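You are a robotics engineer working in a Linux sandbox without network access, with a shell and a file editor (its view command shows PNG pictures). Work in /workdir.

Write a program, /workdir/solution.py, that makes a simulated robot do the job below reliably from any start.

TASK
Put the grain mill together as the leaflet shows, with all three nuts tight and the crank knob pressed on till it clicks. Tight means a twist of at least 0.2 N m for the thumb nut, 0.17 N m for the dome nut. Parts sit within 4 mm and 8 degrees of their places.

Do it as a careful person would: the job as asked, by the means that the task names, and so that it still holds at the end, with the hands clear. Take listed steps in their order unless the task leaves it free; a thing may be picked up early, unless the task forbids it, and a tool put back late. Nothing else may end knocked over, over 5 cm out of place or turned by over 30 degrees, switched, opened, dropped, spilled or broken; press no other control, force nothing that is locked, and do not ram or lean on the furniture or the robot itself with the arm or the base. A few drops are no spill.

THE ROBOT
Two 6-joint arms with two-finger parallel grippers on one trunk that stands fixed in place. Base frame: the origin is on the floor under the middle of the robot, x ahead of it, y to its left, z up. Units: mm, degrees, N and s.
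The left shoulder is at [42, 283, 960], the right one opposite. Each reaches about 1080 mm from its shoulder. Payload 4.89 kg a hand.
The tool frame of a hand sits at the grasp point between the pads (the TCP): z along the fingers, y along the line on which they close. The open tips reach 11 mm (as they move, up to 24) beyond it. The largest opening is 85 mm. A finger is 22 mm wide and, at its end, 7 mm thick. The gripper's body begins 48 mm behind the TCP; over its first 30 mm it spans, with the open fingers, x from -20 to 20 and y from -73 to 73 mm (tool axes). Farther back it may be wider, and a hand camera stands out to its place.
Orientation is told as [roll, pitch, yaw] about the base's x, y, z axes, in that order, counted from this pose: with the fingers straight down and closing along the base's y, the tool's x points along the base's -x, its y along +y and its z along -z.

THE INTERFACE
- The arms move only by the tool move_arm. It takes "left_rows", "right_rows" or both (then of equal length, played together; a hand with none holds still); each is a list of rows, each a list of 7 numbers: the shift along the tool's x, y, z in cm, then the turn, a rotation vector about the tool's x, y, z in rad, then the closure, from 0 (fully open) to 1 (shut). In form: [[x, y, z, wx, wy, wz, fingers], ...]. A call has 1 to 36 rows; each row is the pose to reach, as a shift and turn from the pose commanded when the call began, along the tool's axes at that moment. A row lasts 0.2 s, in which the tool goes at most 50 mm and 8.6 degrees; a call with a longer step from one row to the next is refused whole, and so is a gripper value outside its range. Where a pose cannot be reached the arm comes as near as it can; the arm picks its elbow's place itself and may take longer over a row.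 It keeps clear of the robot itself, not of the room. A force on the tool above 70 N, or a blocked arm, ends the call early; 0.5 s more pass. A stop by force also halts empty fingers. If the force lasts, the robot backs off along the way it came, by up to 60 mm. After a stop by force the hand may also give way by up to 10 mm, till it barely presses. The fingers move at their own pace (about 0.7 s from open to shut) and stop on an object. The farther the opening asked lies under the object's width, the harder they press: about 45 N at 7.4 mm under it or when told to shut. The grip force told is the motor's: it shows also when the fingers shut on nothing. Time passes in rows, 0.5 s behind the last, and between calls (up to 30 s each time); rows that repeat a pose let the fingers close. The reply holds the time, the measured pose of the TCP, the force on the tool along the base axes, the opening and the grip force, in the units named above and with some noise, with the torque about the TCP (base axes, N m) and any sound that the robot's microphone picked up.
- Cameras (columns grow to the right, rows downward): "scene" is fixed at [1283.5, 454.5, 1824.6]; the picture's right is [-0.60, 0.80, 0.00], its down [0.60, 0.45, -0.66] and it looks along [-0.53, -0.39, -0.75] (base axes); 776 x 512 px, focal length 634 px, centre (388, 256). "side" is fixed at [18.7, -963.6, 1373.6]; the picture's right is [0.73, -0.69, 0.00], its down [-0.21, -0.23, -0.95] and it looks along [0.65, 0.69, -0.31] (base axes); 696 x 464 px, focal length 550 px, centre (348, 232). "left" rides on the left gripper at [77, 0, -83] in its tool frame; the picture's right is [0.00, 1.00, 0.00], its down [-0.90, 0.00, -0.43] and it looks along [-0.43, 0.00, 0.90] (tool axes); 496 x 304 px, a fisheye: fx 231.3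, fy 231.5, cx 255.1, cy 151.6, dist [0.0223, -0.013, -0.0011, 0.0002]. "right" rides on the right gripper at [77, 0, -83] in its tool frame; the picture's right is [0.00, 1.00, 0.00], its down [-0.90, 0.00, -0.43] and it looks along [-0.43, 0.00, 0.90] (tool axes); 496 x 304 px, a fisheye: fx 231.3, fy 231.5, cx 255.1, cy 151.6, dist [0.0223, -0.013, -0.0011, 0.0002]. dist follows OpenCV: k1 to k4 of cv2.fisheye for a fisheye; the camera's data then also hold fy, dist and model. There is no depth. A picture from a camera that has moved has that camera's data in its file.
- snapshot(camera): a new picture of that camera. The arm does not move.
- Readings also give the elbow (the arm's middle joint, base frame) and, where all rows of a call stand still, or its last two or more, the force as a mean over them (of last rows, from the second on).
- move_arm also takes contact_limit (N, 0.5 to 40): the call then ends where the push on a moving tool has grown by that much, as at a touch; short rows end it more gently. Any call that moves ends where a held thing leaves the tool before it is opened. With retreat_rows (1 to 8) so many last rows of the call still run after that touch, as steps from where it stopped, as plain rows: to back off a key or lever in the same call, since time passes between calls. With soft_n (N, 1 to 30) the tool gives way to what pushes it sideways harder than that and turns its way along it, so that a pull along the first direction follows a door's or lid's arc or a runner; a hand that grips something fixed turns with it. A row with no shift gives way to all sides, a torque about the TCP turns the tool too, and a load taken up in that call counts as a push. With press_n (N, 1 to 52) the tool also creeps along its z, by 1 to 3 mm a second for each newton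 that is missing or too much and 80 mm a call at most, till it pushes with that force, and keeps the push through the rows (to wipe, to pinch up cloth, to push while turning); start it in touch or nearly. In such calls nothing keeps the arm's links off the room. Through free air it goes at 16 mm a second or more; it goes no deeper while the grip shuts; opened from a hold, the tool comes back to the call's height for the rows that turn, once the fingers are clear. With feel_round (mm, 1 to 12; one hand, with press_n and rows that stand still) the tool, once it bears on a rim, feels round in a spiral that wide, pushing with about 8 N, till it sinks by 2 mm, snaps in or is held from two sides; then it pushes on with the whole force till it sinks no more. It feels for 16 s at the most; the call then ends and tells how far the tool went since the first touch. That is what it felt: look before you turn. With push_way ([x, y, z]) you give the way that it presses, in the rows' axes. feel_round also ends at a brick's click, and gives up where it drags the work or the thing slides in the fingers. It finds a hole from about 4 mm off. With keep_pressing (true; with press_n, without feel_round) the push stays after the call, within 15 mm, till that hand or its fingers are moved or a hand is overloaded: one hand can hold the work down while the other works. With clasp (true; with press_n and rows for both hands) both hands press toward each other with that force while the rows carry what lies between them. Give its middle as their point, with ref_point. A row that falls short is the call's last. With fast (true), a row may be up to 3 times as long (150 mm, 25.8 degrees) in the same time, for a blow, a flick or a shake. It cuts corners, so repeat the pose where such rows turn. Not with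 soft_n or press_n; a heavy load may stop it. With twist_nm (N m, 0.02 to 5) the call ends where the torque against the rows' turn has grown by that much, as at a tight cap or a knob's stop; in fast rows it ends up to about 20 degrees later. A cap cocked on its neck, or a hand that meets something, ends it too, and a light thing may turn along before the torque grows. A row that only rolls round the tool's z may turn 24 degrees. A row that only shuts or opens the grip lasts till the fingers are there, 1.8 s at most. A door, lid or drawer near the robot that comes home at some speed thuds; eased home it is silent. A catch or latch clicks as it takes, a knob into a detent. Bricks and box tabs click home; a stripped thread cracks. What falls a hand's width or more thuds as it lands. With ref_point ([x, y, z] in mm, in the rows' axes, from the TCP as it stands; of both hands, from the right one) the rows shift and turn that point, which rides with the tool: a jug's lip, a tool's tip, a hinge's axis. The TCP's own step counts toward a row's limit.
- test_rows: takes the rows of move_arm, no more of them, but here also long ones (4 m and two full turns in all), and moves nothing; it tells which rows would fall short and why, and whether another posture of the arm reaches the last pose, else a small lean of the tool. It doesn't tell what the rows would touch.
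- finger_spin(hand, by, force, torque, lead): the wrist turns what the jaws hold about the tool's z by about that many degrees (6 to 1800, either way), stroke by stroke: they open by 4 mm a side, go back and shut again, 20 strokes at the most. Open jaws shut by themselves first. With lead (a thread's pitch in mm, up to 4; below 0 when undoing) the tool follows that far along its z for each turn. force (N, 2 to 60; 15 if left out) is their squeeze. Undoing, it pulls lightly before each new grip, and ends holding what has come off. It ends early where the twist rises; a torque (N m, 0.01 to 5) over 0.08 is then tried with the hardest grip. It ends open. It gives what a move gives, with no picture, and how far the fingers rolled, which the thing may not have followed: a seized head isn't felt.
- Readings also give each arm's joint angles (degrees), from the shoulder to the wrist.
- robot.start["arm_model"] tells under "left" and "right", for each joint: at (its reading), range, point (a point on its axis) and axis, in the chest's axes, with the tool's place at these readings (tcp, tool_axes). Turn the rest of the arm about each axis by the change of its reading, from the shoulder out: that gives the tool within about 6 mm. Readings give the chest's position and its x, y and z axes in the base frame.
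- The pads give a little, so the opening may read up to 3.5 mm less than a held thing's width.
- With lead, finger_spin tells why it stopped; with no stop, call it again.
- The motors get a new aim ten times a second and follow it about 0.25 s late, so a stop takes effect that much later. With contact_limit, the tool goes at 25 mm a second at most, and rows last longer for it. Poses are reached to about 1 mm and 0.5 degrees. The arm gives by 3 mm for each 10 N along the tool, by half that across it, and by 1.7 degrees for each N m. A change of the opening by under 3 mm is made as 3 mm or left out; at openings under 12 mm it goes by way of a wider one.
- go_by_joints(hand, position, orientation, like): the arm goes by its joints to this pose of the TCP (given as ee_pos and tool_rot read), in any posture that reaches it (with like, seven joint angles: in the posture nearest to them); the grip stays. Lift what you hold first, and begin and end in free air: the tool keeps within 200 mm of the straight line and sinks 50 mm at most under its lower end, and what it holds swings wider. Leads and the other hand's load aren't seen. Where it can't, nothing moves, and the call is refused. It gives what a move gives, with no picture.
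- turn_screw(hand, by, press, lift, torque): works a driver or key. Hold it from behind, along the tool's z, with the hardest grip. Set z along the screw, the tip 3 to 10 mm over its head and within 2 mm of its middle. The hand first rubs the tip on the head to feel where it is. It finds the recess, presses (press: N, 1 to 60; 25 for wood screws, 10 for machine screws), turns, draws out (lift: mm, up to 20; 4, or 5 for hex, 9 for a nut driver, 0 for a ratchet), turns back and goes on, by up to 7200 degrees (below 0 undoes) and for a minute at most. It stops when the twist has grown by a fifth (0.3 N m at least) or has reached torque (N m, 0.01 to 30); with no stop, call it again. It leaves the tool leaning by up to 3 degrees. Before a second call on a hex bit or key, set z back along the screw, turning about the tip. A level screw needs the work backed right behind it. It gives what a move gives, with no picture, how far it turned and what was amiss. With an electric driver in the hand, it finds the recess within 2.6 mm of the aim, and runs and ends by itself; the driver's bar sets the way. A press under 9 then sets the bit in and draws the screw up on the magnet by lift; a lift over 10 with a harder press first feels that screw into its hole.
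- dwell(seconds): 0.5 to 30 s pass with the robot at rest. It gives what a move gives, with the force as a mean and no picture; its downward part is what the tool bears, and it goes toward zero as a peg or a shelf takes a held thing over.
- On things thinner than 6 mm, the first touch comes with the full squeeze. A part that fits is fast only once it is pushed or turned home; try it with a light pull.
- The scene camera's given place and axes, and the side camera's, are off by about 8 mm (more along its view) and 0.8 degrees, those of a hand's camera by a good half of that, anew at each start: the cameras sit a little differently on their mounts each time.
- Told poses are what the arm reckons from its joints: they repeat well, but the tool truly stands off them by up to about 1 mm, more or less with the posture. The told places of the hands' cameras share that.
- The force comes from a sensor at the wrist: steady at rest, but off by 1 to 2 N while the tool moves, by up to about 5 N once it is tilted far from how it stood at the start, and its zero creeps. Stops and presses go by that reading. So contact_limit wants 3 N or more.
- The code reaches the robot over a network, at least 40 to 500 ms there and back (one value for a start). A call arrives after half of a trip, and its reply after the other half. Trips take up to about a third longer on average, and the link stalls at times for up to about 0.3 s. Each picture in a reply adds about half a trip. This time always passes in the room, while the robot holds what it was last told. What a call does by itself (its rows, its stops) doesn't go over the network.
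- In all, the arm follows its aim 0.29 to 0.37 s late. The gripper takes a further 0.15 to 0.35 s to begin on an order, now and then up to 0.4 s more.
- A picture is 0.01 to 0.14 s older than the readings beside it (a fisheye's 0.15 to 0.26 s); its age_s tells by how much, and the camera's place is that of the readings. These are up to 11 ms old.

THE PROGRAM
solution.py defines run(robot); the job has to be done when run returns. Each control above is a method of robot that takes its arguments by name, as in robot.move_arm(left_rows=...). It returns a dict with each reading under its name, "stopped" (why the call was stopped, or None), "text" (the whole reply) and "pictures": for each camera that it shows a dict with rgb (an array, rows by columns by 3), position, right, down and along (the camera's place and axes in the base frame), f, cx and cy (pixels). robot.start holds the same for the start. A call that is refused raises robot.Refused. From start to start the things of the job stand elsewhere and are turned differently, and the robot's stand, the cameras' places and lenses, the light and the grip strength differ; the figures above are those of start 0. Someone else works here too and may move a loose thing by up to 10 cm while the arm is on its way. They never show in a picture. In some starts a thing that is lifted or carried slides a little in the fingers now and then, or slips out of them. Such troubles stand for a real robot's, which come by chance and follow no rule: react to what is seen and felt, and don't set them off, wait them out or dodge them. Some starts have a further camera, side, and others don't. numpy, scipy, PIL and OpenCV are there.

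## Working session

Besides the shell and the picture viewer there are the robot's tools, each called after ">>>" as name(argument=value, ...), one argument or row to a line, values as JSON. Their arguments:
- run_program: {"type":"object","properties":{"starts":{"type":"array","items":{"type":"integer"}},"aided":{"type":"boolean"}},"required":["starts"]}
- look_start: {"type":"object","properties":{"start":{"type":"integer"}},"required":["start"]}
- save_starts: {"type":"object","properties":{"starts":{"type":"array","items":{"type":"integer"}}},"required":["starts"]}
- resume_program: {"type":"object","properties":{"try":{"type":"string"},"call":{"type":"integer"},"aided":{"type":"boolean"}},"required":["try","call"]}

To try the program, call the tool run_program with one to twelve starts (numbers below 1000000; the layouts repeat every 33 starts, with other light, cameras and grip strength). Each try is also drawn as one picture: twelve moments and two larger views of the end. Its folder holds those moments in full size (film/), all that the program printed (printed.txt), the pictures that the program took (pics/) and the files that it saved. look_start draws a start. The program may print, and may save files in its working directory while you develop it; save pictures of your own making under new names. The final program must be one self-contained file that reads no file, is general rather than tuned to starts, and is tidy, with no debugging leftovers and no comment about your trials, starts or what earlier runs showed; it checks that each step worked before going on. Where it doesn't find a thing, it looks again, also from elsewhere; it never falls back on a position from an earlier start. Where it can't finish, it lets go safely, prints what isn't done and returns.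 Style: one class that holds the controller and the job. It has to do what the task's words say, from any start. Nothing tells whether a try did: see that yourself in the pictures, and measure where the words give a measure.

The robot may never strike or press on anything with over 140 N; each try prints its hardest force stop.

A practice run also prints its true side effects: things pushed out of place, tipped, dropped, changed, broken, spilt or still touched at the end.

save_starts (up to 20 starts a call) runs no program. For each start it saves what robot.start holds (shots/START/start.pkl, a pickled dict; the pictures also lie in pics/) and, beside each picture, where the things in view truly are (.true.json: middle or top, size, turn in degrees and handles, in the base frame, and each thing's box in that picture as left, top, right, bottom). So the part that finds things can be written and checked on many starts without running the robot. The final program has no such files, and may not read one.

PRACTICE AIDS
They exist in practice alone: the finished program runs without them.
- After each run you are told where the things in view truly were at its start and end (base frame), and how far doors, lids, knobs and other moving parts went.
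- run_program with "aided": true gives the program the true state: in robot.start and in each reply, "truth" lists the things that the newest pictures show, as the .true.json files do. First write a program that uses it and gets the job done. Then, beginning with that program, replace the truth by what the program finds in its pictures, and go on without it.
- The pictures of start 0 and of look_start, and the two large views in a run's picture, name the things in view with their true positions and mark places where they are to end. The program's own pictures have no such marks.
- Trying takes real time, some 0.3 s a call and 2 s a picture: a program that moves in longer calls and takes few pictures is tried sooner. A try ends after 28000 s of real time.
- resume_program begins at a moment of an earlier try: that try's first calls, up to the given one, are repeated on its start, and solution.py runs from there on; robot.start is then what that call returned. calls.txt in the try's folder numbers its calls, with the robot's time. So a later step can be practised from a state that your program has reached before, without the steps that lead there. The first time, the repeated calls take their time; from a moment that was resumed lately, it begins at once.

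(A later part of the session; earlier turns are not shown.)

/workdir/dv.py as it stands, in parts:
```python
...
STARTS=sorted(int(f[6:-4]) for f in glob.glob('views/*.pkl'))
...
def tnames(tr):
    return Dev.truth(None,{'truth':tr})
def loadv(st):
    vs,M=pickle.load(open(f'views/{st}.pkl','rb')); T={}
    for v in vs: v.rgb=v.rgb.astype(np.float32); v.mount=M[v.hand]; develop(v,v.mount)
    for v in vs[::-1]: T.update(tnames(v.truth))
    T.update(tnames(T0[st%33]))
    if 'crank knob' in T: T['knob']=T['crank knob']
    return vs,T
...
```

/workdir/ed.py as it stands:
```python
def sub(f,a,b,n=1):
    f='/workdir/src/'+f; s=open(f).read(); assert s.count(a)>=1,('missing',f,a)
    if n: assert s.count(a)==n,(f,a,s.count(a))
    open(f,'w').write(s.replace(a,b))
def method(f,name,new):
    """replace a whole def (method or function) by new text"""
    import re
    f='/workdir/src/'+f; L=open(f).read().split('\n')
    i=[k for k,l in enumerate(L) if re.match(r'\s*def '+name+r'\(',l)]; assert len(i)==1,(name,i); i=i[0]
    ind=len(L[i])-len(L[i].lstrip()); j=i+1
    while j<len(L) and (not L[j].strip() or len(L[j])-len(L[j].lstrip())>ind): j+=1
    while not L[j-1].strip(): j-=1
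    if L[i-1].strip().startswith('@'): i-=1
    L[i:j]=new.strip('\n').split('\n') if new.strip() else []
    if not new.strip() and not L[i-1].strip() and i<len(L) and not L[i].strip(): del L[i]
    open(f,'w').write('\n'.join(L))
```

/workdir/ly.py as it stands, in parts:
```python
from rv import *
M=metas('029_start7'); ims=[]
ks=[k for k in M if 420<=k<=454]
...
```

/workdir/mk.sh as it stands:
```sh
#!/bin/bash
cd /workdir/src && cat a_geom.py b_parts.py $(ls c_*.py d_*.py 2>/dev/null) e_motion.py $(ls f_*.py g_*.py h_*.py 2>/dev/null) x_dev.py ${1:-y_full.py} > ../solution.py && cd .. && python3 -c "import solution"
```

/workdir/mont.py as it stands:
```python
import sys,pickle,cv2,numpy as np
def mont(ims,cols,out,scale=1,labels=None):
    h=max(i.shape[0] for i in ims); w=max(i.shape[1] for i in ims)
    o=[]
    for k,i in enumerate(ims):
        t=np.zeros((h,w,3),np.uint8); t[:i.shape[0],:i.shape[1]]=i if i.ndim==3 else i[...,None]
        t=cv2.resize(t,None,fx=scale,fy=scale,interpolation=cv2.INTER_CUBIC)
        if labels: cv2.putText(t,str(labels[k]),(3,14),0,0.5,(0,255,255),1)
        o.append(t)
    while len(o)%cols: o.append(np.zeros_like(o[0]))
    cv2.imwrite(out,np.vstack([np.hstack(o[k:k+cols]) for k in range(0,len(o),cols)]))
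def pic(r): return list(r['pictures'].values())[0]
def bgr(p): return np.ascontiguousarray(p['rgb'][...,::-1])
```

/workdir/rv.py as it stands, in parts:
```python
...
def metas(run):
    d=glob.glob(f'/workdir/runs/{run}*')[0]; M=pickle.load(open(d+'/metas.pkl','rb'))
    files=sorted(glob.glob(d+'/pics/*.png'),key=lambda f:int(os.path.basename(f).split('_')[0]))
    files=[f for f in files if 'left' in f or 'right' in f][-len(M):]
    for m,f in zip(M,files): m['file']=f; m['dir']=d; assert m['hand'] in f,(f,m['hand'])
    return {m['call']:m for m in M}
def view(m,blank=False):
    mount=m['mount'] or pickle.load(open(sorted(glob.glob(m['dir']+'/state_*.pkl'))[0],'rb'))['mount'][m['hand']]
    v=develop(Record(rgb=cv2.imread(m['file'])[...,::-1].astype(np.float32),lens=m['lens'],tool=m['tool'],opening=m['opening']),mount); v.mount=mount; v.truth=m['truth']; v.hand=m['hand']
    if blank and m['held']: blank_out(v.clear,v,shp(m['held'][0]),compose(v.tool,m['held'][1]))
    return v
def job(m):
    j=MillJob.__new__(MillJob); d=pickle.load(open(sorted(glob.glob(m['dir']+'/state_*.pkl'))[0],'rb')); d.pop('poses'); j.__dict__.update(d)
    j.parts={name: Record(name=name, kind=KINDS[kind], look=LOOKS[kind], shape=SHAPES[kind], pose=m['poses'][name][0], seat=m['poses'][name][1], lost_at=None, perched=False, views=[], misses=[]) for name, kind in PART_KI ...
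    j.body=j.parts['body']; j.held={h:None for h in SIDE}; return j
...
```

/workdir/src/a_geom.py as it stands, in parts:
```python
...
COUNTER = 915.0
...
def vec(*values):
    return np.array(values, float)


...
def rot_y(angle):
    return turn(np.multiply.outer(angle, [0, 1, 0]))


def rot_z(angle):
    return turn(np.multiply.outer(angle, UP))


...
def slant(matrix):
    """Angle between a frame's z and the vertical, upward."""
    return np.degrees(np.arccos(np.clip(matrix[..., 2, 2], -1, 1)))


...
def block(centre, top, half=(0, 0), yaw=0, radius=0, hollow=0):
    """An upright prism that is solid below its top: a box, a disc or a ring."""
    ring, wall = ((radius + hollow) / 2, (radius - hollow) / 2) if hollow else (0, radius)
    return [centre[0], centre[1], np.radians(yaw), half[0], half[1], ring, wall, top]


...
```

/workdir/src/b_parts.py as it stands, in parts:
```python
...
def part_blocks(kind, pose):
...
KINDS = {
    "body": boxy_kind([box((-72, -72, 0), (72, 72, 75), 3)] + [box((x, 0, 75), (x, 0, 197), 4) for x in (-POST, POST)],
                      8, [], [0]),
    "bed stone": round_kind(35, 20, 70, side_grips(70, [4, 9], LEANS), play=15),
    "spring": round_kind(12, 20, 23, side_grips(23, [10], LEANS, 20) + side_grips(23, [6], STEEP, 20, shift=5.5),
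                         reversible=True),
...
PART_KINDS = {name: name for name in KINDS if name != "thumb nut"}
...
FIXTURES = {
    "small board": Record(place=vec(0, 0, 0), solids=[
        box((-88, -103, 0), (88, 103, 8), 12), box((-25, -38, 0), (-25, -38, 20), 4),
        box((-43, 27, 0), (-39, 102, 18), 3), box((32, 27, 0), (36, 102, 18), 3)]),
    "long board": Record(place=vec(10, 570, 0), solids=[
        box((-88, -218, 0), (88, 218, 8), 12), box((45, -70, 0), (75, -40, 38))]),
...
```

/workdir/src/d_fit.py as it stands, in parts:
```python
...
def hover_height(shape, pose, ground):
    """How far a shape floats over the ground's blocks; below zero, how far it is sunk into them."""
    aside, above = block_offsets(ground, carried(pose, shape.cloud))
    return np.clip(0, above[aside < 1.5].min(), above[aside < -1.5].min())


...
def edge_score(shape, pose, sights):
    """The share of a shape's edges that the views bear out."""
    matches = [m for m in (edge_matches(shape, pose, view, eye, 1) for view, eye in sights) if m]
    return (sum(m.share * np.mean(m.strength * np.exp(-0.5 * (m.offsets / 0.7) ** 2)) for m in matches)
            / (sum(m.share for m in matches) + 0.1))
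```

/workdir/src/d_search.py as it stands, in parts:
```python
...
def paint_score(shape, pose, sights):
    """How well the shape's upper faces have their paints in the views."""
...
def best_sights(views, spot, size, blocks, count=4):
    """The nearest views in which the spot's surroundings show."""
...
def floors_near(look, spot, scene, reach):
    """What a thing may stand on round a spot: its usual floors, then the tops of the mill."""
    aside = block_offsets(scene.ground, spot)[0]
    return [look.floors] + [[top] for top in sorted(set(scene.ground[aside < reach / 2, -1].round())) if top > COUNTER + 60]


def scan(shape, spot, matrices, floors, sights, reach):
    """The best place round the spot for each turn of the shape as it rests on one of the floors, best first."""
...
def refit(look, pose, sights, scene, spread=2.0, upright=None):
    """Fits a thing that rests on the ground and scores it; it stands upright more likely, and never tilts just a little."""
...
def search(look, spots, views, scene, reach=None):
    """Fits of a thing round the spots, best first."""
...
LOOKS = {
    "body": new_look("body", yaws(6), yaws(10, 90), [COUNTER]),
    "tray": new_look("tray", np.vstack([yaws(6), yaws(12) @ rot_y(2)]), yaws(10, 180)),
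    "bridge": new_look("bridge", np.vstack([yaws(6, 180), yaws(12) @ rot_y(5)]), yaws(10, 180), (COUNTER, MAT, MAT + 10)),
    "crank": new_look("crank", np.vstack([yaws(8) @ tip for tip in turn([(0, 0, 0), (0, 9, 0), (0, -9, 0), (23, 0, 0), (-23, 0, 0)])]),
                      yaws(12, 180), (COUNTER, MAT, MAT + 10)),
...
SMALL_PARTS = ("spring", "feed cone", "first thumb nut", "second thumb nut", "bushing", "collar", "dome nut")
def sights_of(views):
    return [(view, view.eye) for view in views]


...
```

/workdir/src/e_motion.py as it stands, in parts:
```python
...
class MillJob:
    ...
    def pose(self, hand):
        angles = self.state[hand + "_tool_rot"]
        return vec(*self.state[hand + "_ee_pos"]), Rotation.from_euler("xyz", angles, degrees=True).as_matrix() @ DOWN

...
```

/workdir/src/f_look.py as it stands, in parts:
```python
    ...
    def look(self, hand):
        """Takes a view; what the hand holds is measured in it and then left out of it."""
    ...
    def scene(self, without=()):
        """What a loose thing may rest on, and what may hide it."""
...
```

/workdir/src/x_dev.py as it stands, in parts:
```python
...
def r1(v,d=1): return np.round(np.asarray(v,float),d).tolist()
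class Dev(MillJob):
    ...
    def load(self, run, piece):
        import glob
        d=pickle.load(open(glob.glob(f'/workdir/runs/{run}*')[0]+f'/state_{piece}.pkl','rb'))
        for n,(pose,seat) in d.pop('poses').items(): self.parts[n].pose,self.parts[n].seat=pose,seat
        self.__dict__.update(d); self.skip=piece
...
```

View /workdir/o_ly.png

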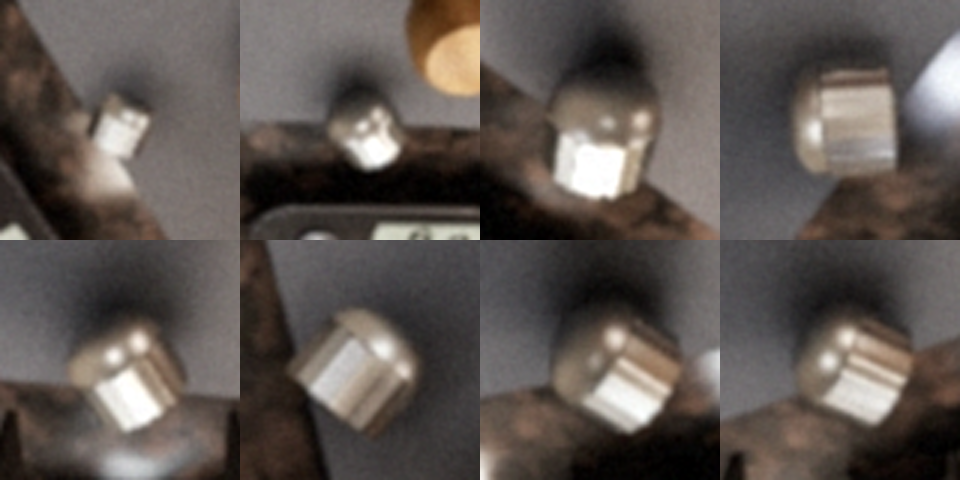

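```bash
cd /workdir && export OMP_NUM_THREADS=1 && sed -n 1,150p src/c_shape.py
```

```text
# ---------------------------------------------------------------- how things look
# A shape is made of turned pieces and convex slabs. It is sampled into edge points
# (place, direction, outward side) and skin points (place, outward side) with their paints.

HERE = (np.zeros(3), np.eye(3))


def turned(paint, *profile, at=(0, 0, 0), tip=(0, 0, 0), lines=()):
    """A solid of revolution; the profile's (r, z) corners run outward, up and back in."""
    return Record(paint=paint, profile=np.array(profile, float), frame=(vec(*at), turn(tip)), lines=lines)


def slab(paint, low, high, corner=0.0, lean=0.0):
    """A box, its upright edges rounded by corner and leaned about y."""
    low, high = vec(*low), vec(*high)
    half, arc = (high - low)[:2] / 2 - corner, np.linspace(0, 90, 4) if corner else [0]
    signs = (1, 1), (-1, 1), (-1, -1), (1, -1)
    outline = np.array([(low + high)[:2] / 2 + half * sign + rot_z(90 * k + angle)[:2, 0] * corner
                        for k, sign in enumerate(signs) for angle in arc])
    outline = outline[np.linalg.norm(outline - np.roll(outline, 1, 0), axis=1) > 0.01]
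    sides = unit(np.cross(np.pad(np.roll(outline, -1, 0) - outline, ((0, 0), (0, 1))), UP))
    return Record(paint=paint, profile=None, outline=outline, low=low[2], high=high[2], sharp=not corner,
                  frame=(np.zeros(3), rot_y(lean)), normals=np.vstack([sides, UP, -UP]),
                  offsets=np.append((sides[:, :2] * outline).sum(1), [high[2], -low[2]]))


def spaced(start, end, step):
    count = max(round(np.linalg.norm(end - start) / step), 1)
    return start + np.outer((np.arange(count) + 0.5) / count, end - start)


def edge_line(start, end, outward, step):
    points = spaced(start, end, step)
    return np.stack(np.broadcast_arrays(points, unit(end - start), unit(outward)), 1)


def edge_ring(radius, height, outward, step, at=(0, 0)):
    spokes = circle(1, 0, max(int(6.3 * radius / step), 8))
    return np.stack([radius * spokes + vec(*at, height), np.cross(UP, spokes), outward[0] * spokes + outward[1] * UP], 1)


def edge_square(half, height, step):
    corners = circle(half * 2 ** 0.5, height, 4) @ rot_z(45)
    return np.vstack([edge_line(corners[k - 1], corners[k], UP, step) for k in range(4)])


def sample_turned(piece, step):
    starts, ends = piece.profile, np.roll(piece.profile, -1, 0)
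    normals = unit((ends - starts)[:, ::-1] * [1, -1])
    piece.cones = starts, ends - starts, normals
    edges = [edge_ring(radius, height, (1, 0), step) for radius, height in piece.lines]
    skin, flanks = [], []
    for start, end, before, normal in zip(starts, ends, np.roll(normals, 1, 0), normals):
        if start[0] and before @ normal < 0.8:
            edges.append(edge_ring(*start, unit(before + normal), step))
        if start[0] or end[0]:
            skin += [edge_ring(*spot, normal, 1.6 * step)[:, ::2] for spot in spaced(start, end, 1.6 * step)]
            flanks += [(*spot, *normal) for spot in spaced(start, end, step) if normal[0] > 0.2]
    piece.flanks = np.array(flanks)
    return np.vstack(edges), np.vstack(skin)


def sample_slab(piece, step):
    edges, skin = [], []
    corners = np.pad(piece.outline, ((0, 0), (0, 1)))
    low, high = piece.low * UP, piece.high * UP
    for start, end, before, normal in zip(corners, np.roll(corners, -1, 0), np.roll(piece.normals[:-2], 1, 0), piece.normals):
        edges += [edge_line(start + low, end + low, normal - UP, step), edge_line(start + high, end + high, normal + UP, step)]
        if piece.sharp:
            edges.append(edge_line(start + low, start + high, before + normal, step))
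    first, last = corners.min(0), corners.max(0)
    for row in spaced(first, vec(first[0], last[1], 0), 2 * step):
        end = vec(last[0], row[1], 0)
        skin += [edge_line(row + level, end + level, side, 2 * step)[:, ::2] for level, side in ((high, UP), (low, -UP))]
    return np.vstack(edges), np.vstack(skin)


def new_shape(step, *pieces, marks=(), centre=None):
    slabs = [piece for piece in pieces if piece.profile is None]

    def buried(points):
        inside = np.zeros(len(points), bool)
        for piece in slabs:
            inside |= (seen_from(piece.frame, points) @ piece.normals.T < piece.offsets).all(-1)
        return inside

    edges, skin, paints = list(marks), [], []
    for piece in pieces:
        lines, spots = (sample_slab if piece.profile is None else sample_turned)(piece, step)
        lines, spots = lines @ piece.frame[1].T, spots @ piece.frame[1].T
        lines[:, 0] += piece.frame[0]
        spots[:, 0] += piece.frame[0]
        spots = spots[~buried(spots[:, 0] + 0.3 * spots[:, 1])]
        if piece.profile is None:
            across = 0.3 * np.cross(lines[:, 1], lines[:, 2])
            lines = lines[~(buried(lines[:, 0] + across) | buried(lines[:, 0] - across))]
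        edges.append(lines)
        skin.append(spots)
        piece.rim = lines[:, 0]
        paints += [piece.paint] * len(spots)
    edges, skin = np.vstack(edges), np.vstack(skin)
    cloud = np.vstack([edges[:, 0], skin[:, 0]])
    return Record(edges=edges, skin=skin, paints=np.array(paints), cloud=cloud, pieces=pieces, screens=pieces, focus=None,
                  centre=vec(*centre) if centre else (cloud.min(0) + cloud.max(0)) / 2, size=np.ptp(cloud, axis=0).max())


def amid(shape, others, focus=None):
    """A shape that others (shape, pose in its frame) partly hide; a focus (point, radius) limits what counts of it."""
    screens = [Record(**{**vars(piece), "frame": compose(pose, piece.frame)}) for other, pose in others for piece in other.pieces]
    return Record(**{**vars(shape), "screens": [*shape.pieces, *screens], "focus": focus})


def hidden(shape, points, eyes):
    """Which points are screened off; a row of points for each eye, all in the shape's frame."""
    covered = np.zeros(points.shape[:2], bool)
    ways = eyes[:, None] - points
    for piece in (piece for piece in shape.screens if piece.profile is None):
        height = seen_from(piece.frame, points) @ piece.normals.T - piece.offsets
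        rate = ways @ piece.frame[1] @ piece.normals.T + 1e-9
        covered |= np.where(rate < 0, -height / rate, 0).max(-1) < np.where(rate > 0, -height / rate, 1).min(-1)
    for piece in (piece for piece in shape.screens if piece.profile is not None):
        (x, y, z), (dx, dy, dz) = (np.moveaxis(a, -1, 0)[..., None]
                                   for a in (seen_from(piece.frame, points), unit(ways) @ piece.frame[1]))
        (r0, z0), (run, rise), (out, up) = (a.T for a in piece.cones)
        level = out * r0 + up * (z0 - z)
        a = out ** 2 * (dx * dx + dy * dy) - (up * dz) ** 2 + 1e-12
        b = out ** 2 * (x * dx + y * dy) + level * up * dz
        root = np.sqrt(np.maximum(b * b - a * (out ** 2 * (x * x + y * y) - level ** 2), 0))
        for far in ((-b - root) / a, (-b + root) / a):
            r, h = np.sqrt((x + far * dx) ** 2 + (y + far * dy) ** 2) - r0, z + far * dz - z0
            along = (r * run + h * rise) / (run ** 2 + rise ** 2)
            covered |= ((far > 0) & (abs(along - 0.5) <= 0.5) & (abs(r * out + h * up) < 0.02)).any(-1)
    return covered


def outline(shape, eyes):
    """Edge and silhouette points for each eye (in the shape's frame): places, directions, whether they show."""
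    edges = [np.broadcast_to(shape.edges, (len(eyes),) + shape.edges.shape)]
    real = [np.ones(edges[0].shape[:2], bool)]
    for piece in (piece for piece in shape.pieces if piece.profile is not None):
        x, y, z = seen_from(piece.frame, eyes).T[..., None]
        radius, height, out, up = piece.flanks.T
        cosine = (radius - up / out * (z - height)) / (np.hypot(x, y) + 1e-6)
        for sign in (-1, 1):
            angle = np.arctan2(y, x) + sign * np.arccos(np.clip(cosine, -1, 1))
            spokes = np.stack([np.cos(angle), np.sin(angle), 0 * angle], -1)
            flank = np.stack([radius[:, None] * spokes + np.outer(height, UP), np.outer(out, UP) - up[:, None] * spokes,
                              out[:, None] * spokes + np.outer(up, UP)], 2) @ piece.frame[1].T
```

```bash
cd /workdir && export OMP_NUM_THREADS=1 && cat > ly2.py <<'E'
from rv import *
M=metas('029_start7'); ims=[]
for ks in ((440,442),(450,452)):
    j=job(M[ks[-1]]); vs=[view(M[k]) for k in ks]; t=M[ks[0]]['truth']['dome nut']; part=j.parts['dome nut']
    sc=j.scene(['dome nut']); fits=search(part.look,[vec(*t['centre'])],vs,sc,16)
    for f in fits[:12]: print(ks,f'{f.score:.2f} e {edge_score(part.shape,f.pose,f.sights):.2f} p {paint_score(part.shape,f.pose,f.sights):.2f} afloat {hover_height(part.shape,f.pose,sc.ground):.1f}',r1(f.pose[1][:,2],2),r1(f.centre-t['centre']))
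    print('truth',t)
    for a in range(0,360,20):
        R=rot_z(a)@rot_y(90); f=refit(part.look,(vec(*t['centre'])-R@part.shape.centre,R),sights_of(vs),sc)
        if f.score>.17: print('   ',a,f'{f.score:.2f} e {edge_score(part.shape,f.pose,f.sights):.2f} p {paint_score(part.shape,f.pose,f.sights):.2f} afloat {hover_height(part.shape,f.pose,sc.ground):.1f}',r1(f.pose[1][:,2],2),r1(f.centre-t['centre']))
E
python3 ly2.py
```

```text
(440, 442) 0.25 e 0.34 p 0.62 afloat 0.3 [-0.0, 0.0, 1.0] [1.4, 1.2, -0.9]
(440, 442) 0.25 e 0.34 p 0.63 afloat 0.3 [-0.0, -0.0, 1.0] [1.5, 1.3, -0.9]
(440, 442) 0.25 e 0.38 p 0.62 afloat -2.3 [-0.0, -0.0, 1.0] [0.6, 1.0, -3.5]
(440, 442) 0.20 e 0.32 p 0.56 afloat 0.9 [-0.0, 0.28, 0.96] [0.7, 2.6, 2.6]
(440, 442) 0.20 e 0.37 p 0.58 afloat 0.6 [0.02, -0.05, 1.0] [1.5, 0.9, 0.0]
(440, 442) 0.20 e 0.30 p 0.57 afloat 0.0 [-0.04, 0.28, 0.96] [0.4, 2.2, 1.7]
(440, 442) 0.15 e 0.38 p 0.53 afloat -6.8 [-0.17, -0.21, 0.96] [0.2, 0.4, -5.1]
(440, 442) 0.14 e 0.37 p 0.52 afloat -7.2 [-0.19, -0.2, 0.96] [0.3, 0.3, -5.6]
(440, 442) 0.12 e 0.35 p 0.56 afloat -5.4 [0.14, 0.07, 0.99] [0.9, 0.5, -4.8]
truth {'name': 'dome nut', 'centre': [736.0, -299.0, 935.0], 'size': [24.0, 24.0, 21.0], 'yaw': -55.0, 'tilt': 90, 'foot_top_z': [920.0, 950.0]}
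    120 0.20 e 0.34 p 0.49 afloat -0.7 [-0.61, 0.79, -0.02] [-1.6, 0.0, -0.5]
    180 0.19 e 0.35 p 0.48 afloat -1.4 [-0.92, -0.37, -0.12] [0.6, 0.0, -1.0]
    200 0.31 e 0.54 p 0.50 afloat -1.0 [-0.83, -0.56, -0.01] [0.1, -0.1, -0.8]
    220 0.31 e 0.54 p 0.50 afloat -1.0 [-0.83, -0.56, -0.01] [0.1, -0.1, -0.8]
    240 0.19 e 0.32 p 0.50 afloat -0.9 [-0.66, -0.74, -0.09] [-0.1, 0.1, -0.6]
    280 0.18 e 0.29 p 0.53 afloat -0.7 [0.38, -0.92, 0.0] [2.4, -1.0, -0.5]
(450, 452) 0.23 e 0.41 p 0.46 afloat -0.2 [-0.33, -0.21, 0.92] [2.1, 1.5, 2.4]
(450, 452) 0.22 e 0.33 p 0.55 afloat -1.2 [-0.0, -0.0, 1.0] [1.1, 1.0, -2.4]
(450, 452) 0.21 e 0.33 p 0.56 afloat 1.4 [-0.0, 0.0, 1.0] [2.1, 1.4, 0.3]
(450, 452) 0.20 e 0.39 p 0.38 afloat -0.2 [-0.42, -0.23, 0.88] [1.9, 1.4, 2.9]
(450, 452) 0.17 e 0.38 p 0.36 afloat -1.8 [-0.29, 0.38, 0.88] [1.6, 1.6, 1.4]
(450, 452) 0.17 e 0.38 p 0.36 afloat -2.0 [-0.29, 0.39, 0.87] [1.8, 1.6, 1.2]
(450, 452) 0.16 e 0.35 p 0.51 afloat -1.8 [0.03, -0.11, 0.99] [1.2, 0.5, -1.7]
(450, 452) 0.16 e 0.32 p 0.54 afloat -1.4 [0.01, 0.04, 1.0] [1.2, 0.4, -2.1]
truth {'name': 'dome nut', 'centre': [736.0, -300.0, 935.0], 'size': [24.0, 24.0, 21.0], 'yaw': -55.0, 'tilt': 90, 'foot_top_z': [920.0, 950.0]}
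    200 0.24 e 0.48 p 0.43 afloat -1.8 [-0.81, -0.59, -0.08] [1.4, 0.5, -1.5]
    220 0.23 e 0.45 p 0.44 afloat -1.9 [-0.81, -0.58, -0.04] [1.0, 0.4, -1.7]
    240 0.21 e 0.39 p 0.45 afloat -1.4 [-0.75, -0.66, -0.05] [0.7, 0.9, -1.2]
```

```bash
cd /workdir && cat ts.py | head -50; cat dv.py; cat src/y_data.py; ls; ls runs | head -80 | tr '\n' ' '
```

```text
from dv import *
def run_survey(V):
    floor=[block((700,0),COUNTER,(2000,2000),radius=5)]; scene=Record(screens=np.array(floor),ground=np.array(floor)); found={}; sc={}
    def best(n,spots):
        F=search(LOOKS[n],spots,V,scene); sc[n],found[n]=F[0].score,F[0].pose; return F[0].pose[0]
    b=best('body',sweep(LOOKS['body'],(vec(590,-200),vec(810,160)),V,scene,2))
    o=best('small board',sweep(LOOKS['small board'],(b[:2]+[-80,-310],b[:2]+[80,-150]),V,scene,2))
    for n,f in FIXTURES.items():
        if n not in found: best(n,[o+f.place+SHAPES[n].centre])
    scene.ground=np.array(floor+[b for n in ('small board','long board') for b in part_blocks(FIXTURES[n],found[n])])
    blocks=part_blocks(KINDS['body'],found['body'])+part_blocks(FIXTURES['leaflet'],found['leaflet'])
    for n in ('body','sponge','leaflet'): account_for(V,SHAPES[n],found[n])
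    l=found['long board'][0]; Z=[(o[:2]+[-130,-190],o[:2]+[150,170]),(l[:2]+[-130,-280],l[:2]+[130,300])]
    best('spindle',[carried(found['long board'],vec(60,-55,90)[None])[0]])
    for z,stage in ((1,('tray','hopper','casing','runner stone','bed stone')),(0,('bridge','crank','knob')),(0,('spring','feed cone','first thumb nut','second thumb nut','bushing','collar','dome nut'))):
      for least in (.42,.32,.2):
        scene.screens=np.array(blocks); names=[n for n in stage if n not in found]
        if not names: break
        fits={k:search(LOOKS[k],sweep(LOOKS[k],Z[z],V,scene,3 if SHAPES[k].size>60 else 5),V,scene) for k in {PART_KINDS[n] for n in names}}
        others=np.array([b for m,q in found.items() if m in PART_KINDS for b in part_blocks(KINDS[PART_KINDS[m]],q)])
        for n,f in assign({n:[f for f in fits[PART_KINDS[n]] if block_offsets(others,f.centre)[0].min()>5] for n in names}).items():
            if f.score>least:
                found[n],sc[n]=f.pose,f.score; account_for(V,shp(n),f.pose)
                if n in('tray','hopper','casing'): blocks+=part_blocks(KINDS[n],f.pose)
    return found,sc
if __name__=='__main__':
  res={}
  for s in eval(sys.argv[1]):
    vs,T=loadv(s); V=[v for v in vs if v.name=='survey']; t=time.process_time()
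    found,sc=run_survey(V); res[s]=found; out=[]
    for n in PART_KINDS:
        if n not in found: out.append(f'!!{n} none'); continue
        p=found[n]; c=p[0]+p[1]@shp(n).centre
        tc=[T[m] for m in T if PART_KINDS.get(m)==PART_KINDS[n]]
        if not tc: out+=[f'{n[:6]}? {sc[n]:.2f} t{slant(p[1]):.0f}']*int(sc[n]<.4); continue
        tt=min(tc,key=lambda x:np.linalg.norm(vec(*x['centre'])-c)); e=np.linalg.norm(vec(*tt['centre'])-c); dt=slant(p[1])-tt['tilt']
        if n in('spring','collar') and slant(p[1])>90: dt=180-slant(p[1])-tt['tilt']
        if e>8: out.append(f"!!{n[:9]} {sc[n]:.2f} e{e:.0f} t{tt['tilt']}")
        elif e>3.5 or abs(dt)>12 or sc[n]<.27: out.append(f"{n[:9]} {sc[n]:.2f} e{e:.0f} t{slant(p[1]):.0f}/{tt['tilt']}")
    rel=seen_from(found['small board'],vec(*T['bridge']['centre']))[:2]-[0,92]
    if abs(rel).max()>3: out.append(f'!!board {r1(rel,0)}')
    lf=found['leaflet'][0]-found['sponge'][0]-[-168,-306,0]; 
    if abs(lf).max()>6: out.append(f'leaf {r1(lf[:2],0)}')
    lf=found['scale'][0]-found['sponge'][0]-[-40,-180,0]; 
    if abs(lf).max()>4: out.append(f'scale {r1(lf[:2],0)}')
    print(s,f'{time.process_time()-t:.0f}s',' | '.join(out),flush=True)
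  pickle.dump(res,open(f'found{sys.argv[2]}.pkl','wb'))
import pickle,glob,time,sys
from solution import *
from mont import mont
from ds import hcat,vcat
STARTS=sorted(int(f[6:-4]) for f in glob.glob('views/*.pkl'))
T0=pickle.load(open('/workdir/truth0.pkl','rb'))
def tnames(tr):
    return Dev.truth(None,{'truth':tr})
def loadv(st):
    vs,M=pickle.load(open(f'views/{st}.pkl','rb')); T={}
    for v in vs: v.rgb=v.rgb.astype(np.float32); v.mount=M[v.hand]; develop(v,v.mount)
    for v in vs[::-1]: T.update(tnames(v.truth))
    T.update(tnames(T0[st%33]))
    if 'crank knob' in T: T['knob']=T['crank knob']
    return vs,T
def grid(v,c,half,n):
    a=unit(vec(*c)-v.eye[0]); r=unit(np.cross(a,UP)) if abs(a[2])<.995 else vec(0,-1,0); d=np.cross(a,r); g=np.linspace(-half,half,n)
    return vec(*c)+g[None,:,None]*r+g[:,None,None]*d,(a,r,d)
def crop(v,c,half,n=160,gain=1.25,pts=None,cols=None):
    P,(a,r,d)=grid(v,c,half,n); im=sample(v.rgb,to_pixels(v.lens,v.eye,P),cv2.INTER_CUBIC)
    im=np.ascontiguousarray((255*(np.clip(im,0,255)/255)**(1/gain)).astype(np.uint8)[...,::-1])
    if pts is not None:
        q=pts-v.eye[0]; D=np.linalg.norm(vec(*c)-v.eye[0]); q=q/(q@a)[:,None]*D
        for k,(x,y) in enumerate(zip((q@r/half+1)/2*(n-1),(q@d/half+1)/2*(n-1))):
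            if 0<=x<n-1 and 0<=y<n-1: im[int(round(y)),int(round(x))]=(0,255,0) if cols is None else cols[k]
    return im
def near(vs,c,k=1):
    out=[]
    for v in vs:
        u=to_pixels(v.lens,v.eye,vec(*c))
        if 40<u[0]<456 and 20<u[1]<(240 if 215<u[0]<295 else 165): out.append((np.linalg.norm(v.eye[0]-c),len(out),v))
    return [v for _,_,v in sorted(out)[:k]]
def S(vs): return [(v,v.eye) for v in vs]
def over(v,shape,pose,half,n=200,**k):
    p,d,s=outline(shape,seen_from(pose,v.eye[0])[None]); return crop(v,pose[0]+pose[1]@shape.centre,half,n,pts=carried(pose,p[s]),**k)
def shp(n): return SHAPES[PART_KINDS.get(n,n)]
def tpose(t): return (vec(t['centre'][0],t['centre'][1],t['foot_top_z'][0]),rot_z(t['yaw']))
def ortho(vs,xr,yr,z,s=.5,st=20,gain=1.3):
    y,x=np.meshgrid(np.arange(yr[1],yr[0],-s),np.arange(xr[1],xr[0],-s)); G=np.stack([x,y,0*x+z],-1); I=[];W=[]
    for v in vs:
        u=to_pixels(v.lens,v.eye,G); I.append(sample(v.rgb,u,cv2.INTER_CUBIC)); W.append(sample(v.clear,u,0)*(300/np.linalg.norm(G-v.eye[0],axis=-1))**6)
    I=np.array(I);W=np.array(W)[...,None]; im=(I*W).sum(0)/(W.sum(0)+1e-9)
    im=np.ascontiguousarray((255*(np.clip(im,0,255)/255)**(1/gain)).astype(np.uint8)[...,::-1])
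    for a in range(int(np.ceil(xr[0]/st))*st,xr[1],st):
        for b in range(int(np.ceil(yr[0]/st))*st,yr[1],st):
            q=(int((yr[1]-b)/s),int((xr[1]-a)/s)); cv2.circle(im,q,1,(0,255,0) if a%100 or b%100 else (0,0,255),-1)
            if a%100==0 and b%100==0: cv2.putText(im,f'{a},{b}',q,0,.35,(0,255,255))
    return im
def run(robot):
    j=Dev(robot)
    try:
        T=j.truth(robot.start)
        for v in SURVEY:
            j.glide({h:(vec(x,y,1165),rot_z(a)@DOWN) for h,(x,y,a) in v.items()},42,rest=3)
            for h in SIDE: T.update(j.truth(j.snap(h,'survey')))
        T0=pickle.load(open('/workdir/truth0.pkl','rb')); b=T['body']['centre']
        st=int(np.argmin([np.linalg.norm(vec(*t[0]['centre'])-b) for t in T0[:33]])) if isinstance(T0,list) else min(range(33),key=lambda k:np.linalg.norm(vec(*T0[k][0]['centre'])-b))
        T.update(j.truth({'truth':T0[st]})); T['knob']=T.get('crank knob',T['feed cone'])
        j.use_truth(T); j.known_fixtures(st); j.fixtures.pop()
        j.fixtures.append(block(vec(*b)+[270,0,0],1060,radius=90)); j.fixtures.append(block(vec(*T['bridge']['centre'])+[0,-90,0],975,(120,120),0,1))
        j.parts['tray'].pose=(j.parts['tray'].pose[0]-rot_z(T['tray']['yaw'])@[0,0,0],j.parts['tray'].pose[1])
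        for h in SIDE:
            j.park(OTHER[h])
            names=['tray','spindle','bed stone','runner stone','casing','hopper'] if h=='left' else ['body','crank','first thumb nut','second thumb nut','collar','bushing','knob','dome nut','spring','feed cone']
            names.sort(key=lambda n:-T[n]['centre'][1]); eyes=[]
            for n in names:
                c=vec(*T[n]['centre']); p=j.view_pose(h,c,130+T[n]['size'][0]*.8,eyes[-1:],[n])
                if p is None: print('no view',n); continue
                try: j.travel({h:p},rest=3)
                except Trouble as e: print(n,e); continue
                r=j.snap(h,n); eyes.append(p[0]+p[1]@EYE[0])
    finally: pickle.dump(j.log,open('log.pkl','wb'))
base.py
boards0.pkl
boards1.pkl
cal006.pkl
cal007.pkl
calib.py
cam.py
cams0.pkl
cols.pkl
cols.py
ds.py
dv.py
e1.py
ed.py
exp1.py
exp2.py
exp3.py
exp4.py
found0.pkl
found1.pkl
gt.pkl
gt.py
gt2.py
lean.py
lg.py
ly.py
ly2.py
mall.sh
mk.sh
mkviews.py
mock.py
mont.py
o0.txt
o1.txt
o_ly.png
pics
runs
rv.py
shots
slides.py
solution.py
src
src_bak1
start0
t.py
tab.py
tc.py
tr.py
trc.py
truth0.pkl
ts.py
tune.py
v.png
v1.png
vf.py
views
vw.py
why.py
004_start0 005_start0 006_start1 006_start11 006_start12 006_start18 006_start2 006_start32 007_start0 007_start15 007_start2 007_start32 008_start9 009_start9 010_start9 011_start9 012_start9 013_start9 014_start9 015_start9 016_start9 017_start9 018_start9 019_start9 020_start9 021_start9 022_start9 023_start0 023_start2 024_start33 024_start36 024_start45 024_start51 025_start34 025_start35 025_start37 025_start38 025_start39 025_start40 025_start41 025_start42 025_start43 025_start44 025_start46 025_start47 026_start48 026_start49 026_start50 026_start52 026_start53 026_start54 026_start55 026_start57 026_start58 026_start60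 026_start61 026_start62 027_start20 027_start25 027_start5 027_start9 028_start5 029_start12 029_start20 029_start29 029_start7 030_start12 031_start12 032_start12 
```

```bash
cd /workdir && cat tc.py; ls views | wc -l
```

```text
# close-view + survey test of one kind near the truth, with rivals
from dv import *
FD={**pickle.load(open('found0.pkl','rb')),**pickle.load(open('found1.pkl','rb'))}
names=sys.argv[1].split(','); mode=sys.argv[3]; RIV=sys.argv[4].split(',') if len(sys.argv)>4 else []
floor=[block((700,0),COUNTER,(2000,2000),radius=5)]
for s in eval(sys.argv[2]):
    vs,T=loadv(s); V=[v for v in vs if (v.name=='survey')==(mode=='s')]; f=FD[s]; out=[]
    scene=Record(screens=np.array(part_blocks(KINDS['body'],f['body'])),ground=np.array(floor+[b for n in ('small board','long board') for b in part_blocks(FIXTURES[n],f[n])]))
    for n in names:
        own=[v for v in vs if v.name==n]
        t=(tnames(own[0].truth).get(n) if own and mode!='s' and 'thumb' not in n else None) or T[n]
        c=vec(*t['centre']); lk=LOOKS[PART_KINDS[n]]; lk.sights=4 if mode=='s' else 3
        F=search(lk,[c+[2,-2,0]],V,scene)
        if not F: out.append('-'); continue
        e=np.linalg.norm(F[0].centre-c); sl=slant(F[0].pose[1]); sl=min(sl,180-sl) if n in('spring','collar') else sl
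        rv=[search(LOOKS[r],[c+[2,-2,0]],V,scene)[0].score for r in RIV if r!=PART_KINDS[n]]
        out.append(f"{'!' if e>3 or abs(sl-t['tilt'])>8 or (rv and max(rv)>F[0].score) else ''}{F[0].score:.2f}"+(f'/{max(rv):.2f}' if rv else '')+f" e{e:.0f}"+(f" t{sl:.0f}/{t['tilt']}" if max(sl,t['tilt'])>2 else ''))
    print(s,' | '.join(out),end=' || ' if len(names)==1 else '\n',flush=True)
print()
28
```

```bash
cd /workdir && export OMP_NUM_THREADS=1 && cat > e1.py <<'E'
from ed import *
method('d_search.py','search','''
def search(look, spots, views, scene, reach=None, depth=4):
    """Fits of a thing round the spots, best first; depth tells how many of its turns are fitted at each."""
    shape, rough = look.shape, []
    for spot in spots:
        sights = best_sights(views, spot, min(shape.size, 120), scene.screens, look.sights)
        if sights:
            floors = np.concatenate(floors_near(look, spot, scene, look.reach))
            found = scan(shape, spot, look.turns, floors, sights[:look.sights - 1], reach or look.reach)
            upright = [hit for hit in found[depth:] if slant(hit[1][1]) < 1][:1]
            rough += [(score * (1 - 0.1 * rank), pose, sights) for rank, (score, pose) in enumerate(upright + found[:depth])]
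    fits = [refit(look, pose, sights, scene, np.clip(shape.size / 35, 2, 5))
            for _, pose, sights in sorted(rough, key=lambda entry: -entry[0])[:depth + 11]]
    fits.sort(key=lambda found: -found.score)
    fits += [refit(look, found.pose, found.sights, scene, 2.5, upright) for found in fits[:3] for upright in (False, True)
             if not upright or 1 < slant(found.pose[1]) < 25]
    return sorted(fits, key=lambda found: -found.score)
''')
E
python3 e1.py; ./mk.sh; cat > tc2.py <<'E'
from dv import *
FD={**pickle.load(open('found0.pkl','rb')),**pickle.load(open('found1.pkl','rb'))}
floor=[block((700,0),COUNTER,(2000,2000),radius=5)]
for s in STARTS[int(sys.argv[1])::2]:
    if s not in FD: continue
    vs,T=loadv(s); V=[v for v in vs if v.name!='survey']; f=FD[s]; out=[]
    scene=Record(screens=np.array(part_blocks(KINDS['body'],f['body'])),ground=np.array(floor+[b for n in ('small board','long board') for b in part_blocks(FIXTURES[n],f[n])]))
    for n in SMALL_PARTS+('knob',):
        own=[v for v in vs if v.name==n]
        t=(tnames(own[0].truth).get(n) if own and 'thumb' not in n else None) or T[n]
        c=vec(*t['centre']); lk=LOOKS[PART_KINDS[n]]; lk.sights=3; r=[]
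        W=[v for v,_ in best_sights(V,c,lk.shape.size,scene.screens,2)]
        for depth in (4,40):
            t0=time.process_time(); F=search(lk,[c+[2,-2,0]],W,scene,16,depth)
            if not F: continue
            e=np.linalg.norm(F[0].centre-c); sl=slant(F[0].pose[1]); sl=min(sl,180-sl) if n in('spring','collar') else sl
            r.append((e>3 or abs(sl-t['tilt'])>8,f"{F[0].score:.2f} e{e:.0f} t{sl:.0f}/{t['tilt']}"))
        if any(a for a,b in r): out.append(n[:8]+' '+' > '.join('!'*int(a)+b for a,b in r))
    print(s,f'{time.process_time()-t0:.1f}s',' | '.join(out),flush=True)
E
(python3 tc2.py 0 > o0.txt &  python3 tc2.py 1 > o1.txt; wait); cat o0.txt o1.txt; sed -i 's/,sc,16)/,sc,16,40)/; /for a in range/,$d' ly2.py; python3 ly2.py | grep -v truth | awk 'NR<=3 || (NR>=13 && NR<=15)'
```

```text
(440, 442) 0.32 e 0.54 p 0.51 afloat -1.0 [-0.83, -0.56, -0.01] [0.1, -0.1, -0.8]
(440, 442) 0.32 e 0.54 p 0.51 afloat -1.0 [-0.83, -0.56, -0.01] [0.1, -0.1, -0.8]
(440, 442) 0.32 e 0.54 p 0.52 afloat -1.0 [-0.83, -0.56, -0.01] [0.1, -0.1, -0.8]
(450, 452) 0.24 e 0.42 p 0.46 afloat -0.2 [-0.31, -0.21, 0.93] [2.2, 1.6, 2.2]
(450, 452) 0.24 e 0.43 p 0.44 afloat -0.2 [-0.33, -0.2, 0.92] [2.2, 1.6, 2.3]
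(450, 452) 0.24 e 0.42 p 0.44 afloat -0.3 [-0.3, -0.2, 0.93] [2.2, 1.6, 2.1]Traceback (most recent call last):
  File "/workdir/tc2.py", line 10, in <module>
    t=(tnames(own[0].truth).get(n) if own and 'thumb' not in n else None) or T[n]
                                                                             ~^^^
KeyError: 'knob'
Traceback (most recent call last):
  File "/workdir/tc2.py", line 10, in <module>
    t=(tnames(own[0].truth).get(n) if own and 'thumb' not in n else None) or T[n]
                                                                             ~^^^
KeyError: 'knob'
```

```bash
cd /workdir && export OMP_NUM_THREADS=1 && sed -i "s/or T\[n\]$/or T.get(n)/; s/^        c=vec(\*t\['centre'\]); lk/        if not t: continue\n        c=vec(*t['centre']); lk/" tc2.py && (python3 tc2.py 0 > o0.txt &  python3 tc2.py 1 > o1.txt; wait); cat o0.txt o1.txt; python3 - <<'E'
import glob,re,collections,pickle
D=collections.defaultdict(list)
for d in glob.glob('/workdir/runs/02[79]*')+glob.glob('/workdir/runs/032*'):
    try: M=pickle.load(open(d+'/metas.pkl','rb'))
    except Exception as e:
        import sys; sys.path.insert(0,'/workdir'); import solution; sys.modules['<run_path>']=solution; M=pickle.load(open(d+'/metas.pkl','rb'))
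    last=None
    for m in M:
        n=m['held'] and m['held'][0]
        if n and n!=last: D[n].append(m['opening'])
        last=n
for n,v in D.items(): print(n,v)
E
```

```text
33 1.0s 
35 1.0s spring !0.24 e3 t67/90 > !0.24 e3 t67/90
37 1.0s 
39 1.0s spring !0.28 e4 t0/27 > 0.29 e1 t26/27
41 1.0s 
43 1.0s 
45 1.0s 
47 1.0s 
49 1.0s first th !0.45 e3 t0/14 > 0.48 e2 t15/14 | bushing !0.40 e1 t9/0 > !0.52 e2 t13/0
51 1.0s 
53 1.0s 
55 1.0s spring !0.38 e2 t9/0 > !0.38 e2 t9/0
58 1.0s 
61 1.0s 
34 1.0s bushing !0.47 e4 t0/0 > !0.41 e6 t0/0
36 1.0s 
38 1.1s 
40 1.0s dome nut !0.33 e4 t0/0 > 0.41 e0 t0/0
42 1.1s 
44 1.0s bushing !0.25 e10 t0/0 > !0.34 e11 t166/0
46 1.1s 
48 1.0s bushing !0.53 e8 t0/0 > !0.53 e8 t0/0
50 1.0s spring !0.37 e3 t19/0 > !0.37 e3 t19/0 | bushing !0.30 e10 t0/0 > !0.29 e10 t0/0
52 1.0s 
54 1.1s bushing !0.35 e10 t0/0 > !0.35 e10 t0/0
57 1.0s 
60 1.0s spring 0.40 e1 t0/0 > !0.40 e2 t9/0
62 1.0s spring !0.48 e3 t14/0 > !0.48 e3 t14/0
bed stone [68.8, 68.9, 69.1, 69.5, 69.5, 69.2, 69.8, 68.9]
spring [24.1, 24.0, 23.8, 24.0, 23.1, 24.1, 23.8, 23.3]
runner stone [70.0, 69.8, 68.9, 70.0, 69.1, 69.6]
spindle [10.0, 10.1, 9.9, 10.1, 10.1, 10.1]
feed cone [29.9, 28.8, 29.9, 29.7, 30.0, 29.5, 30.0]
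casing [9.5, 9.7, 9.5, 10.1, 10.1]
hopper [4.1, 4.0, 4.8, 4.7, 3.1]
bridge [26.0, 25.9, 26.0, 25.9, 25.9, 25.9]
first thumb nut [26.0, 25.9, 26.0, 26.4]
second thumb nut [26.0, 25.9]
bushing [24.0, 23.8]
collar [19.6, 19.4]
crank [21.9, 22.0]
dome nut [24.0, 26.3, 24.0]
knob [29.9]
tray [4.8]
```

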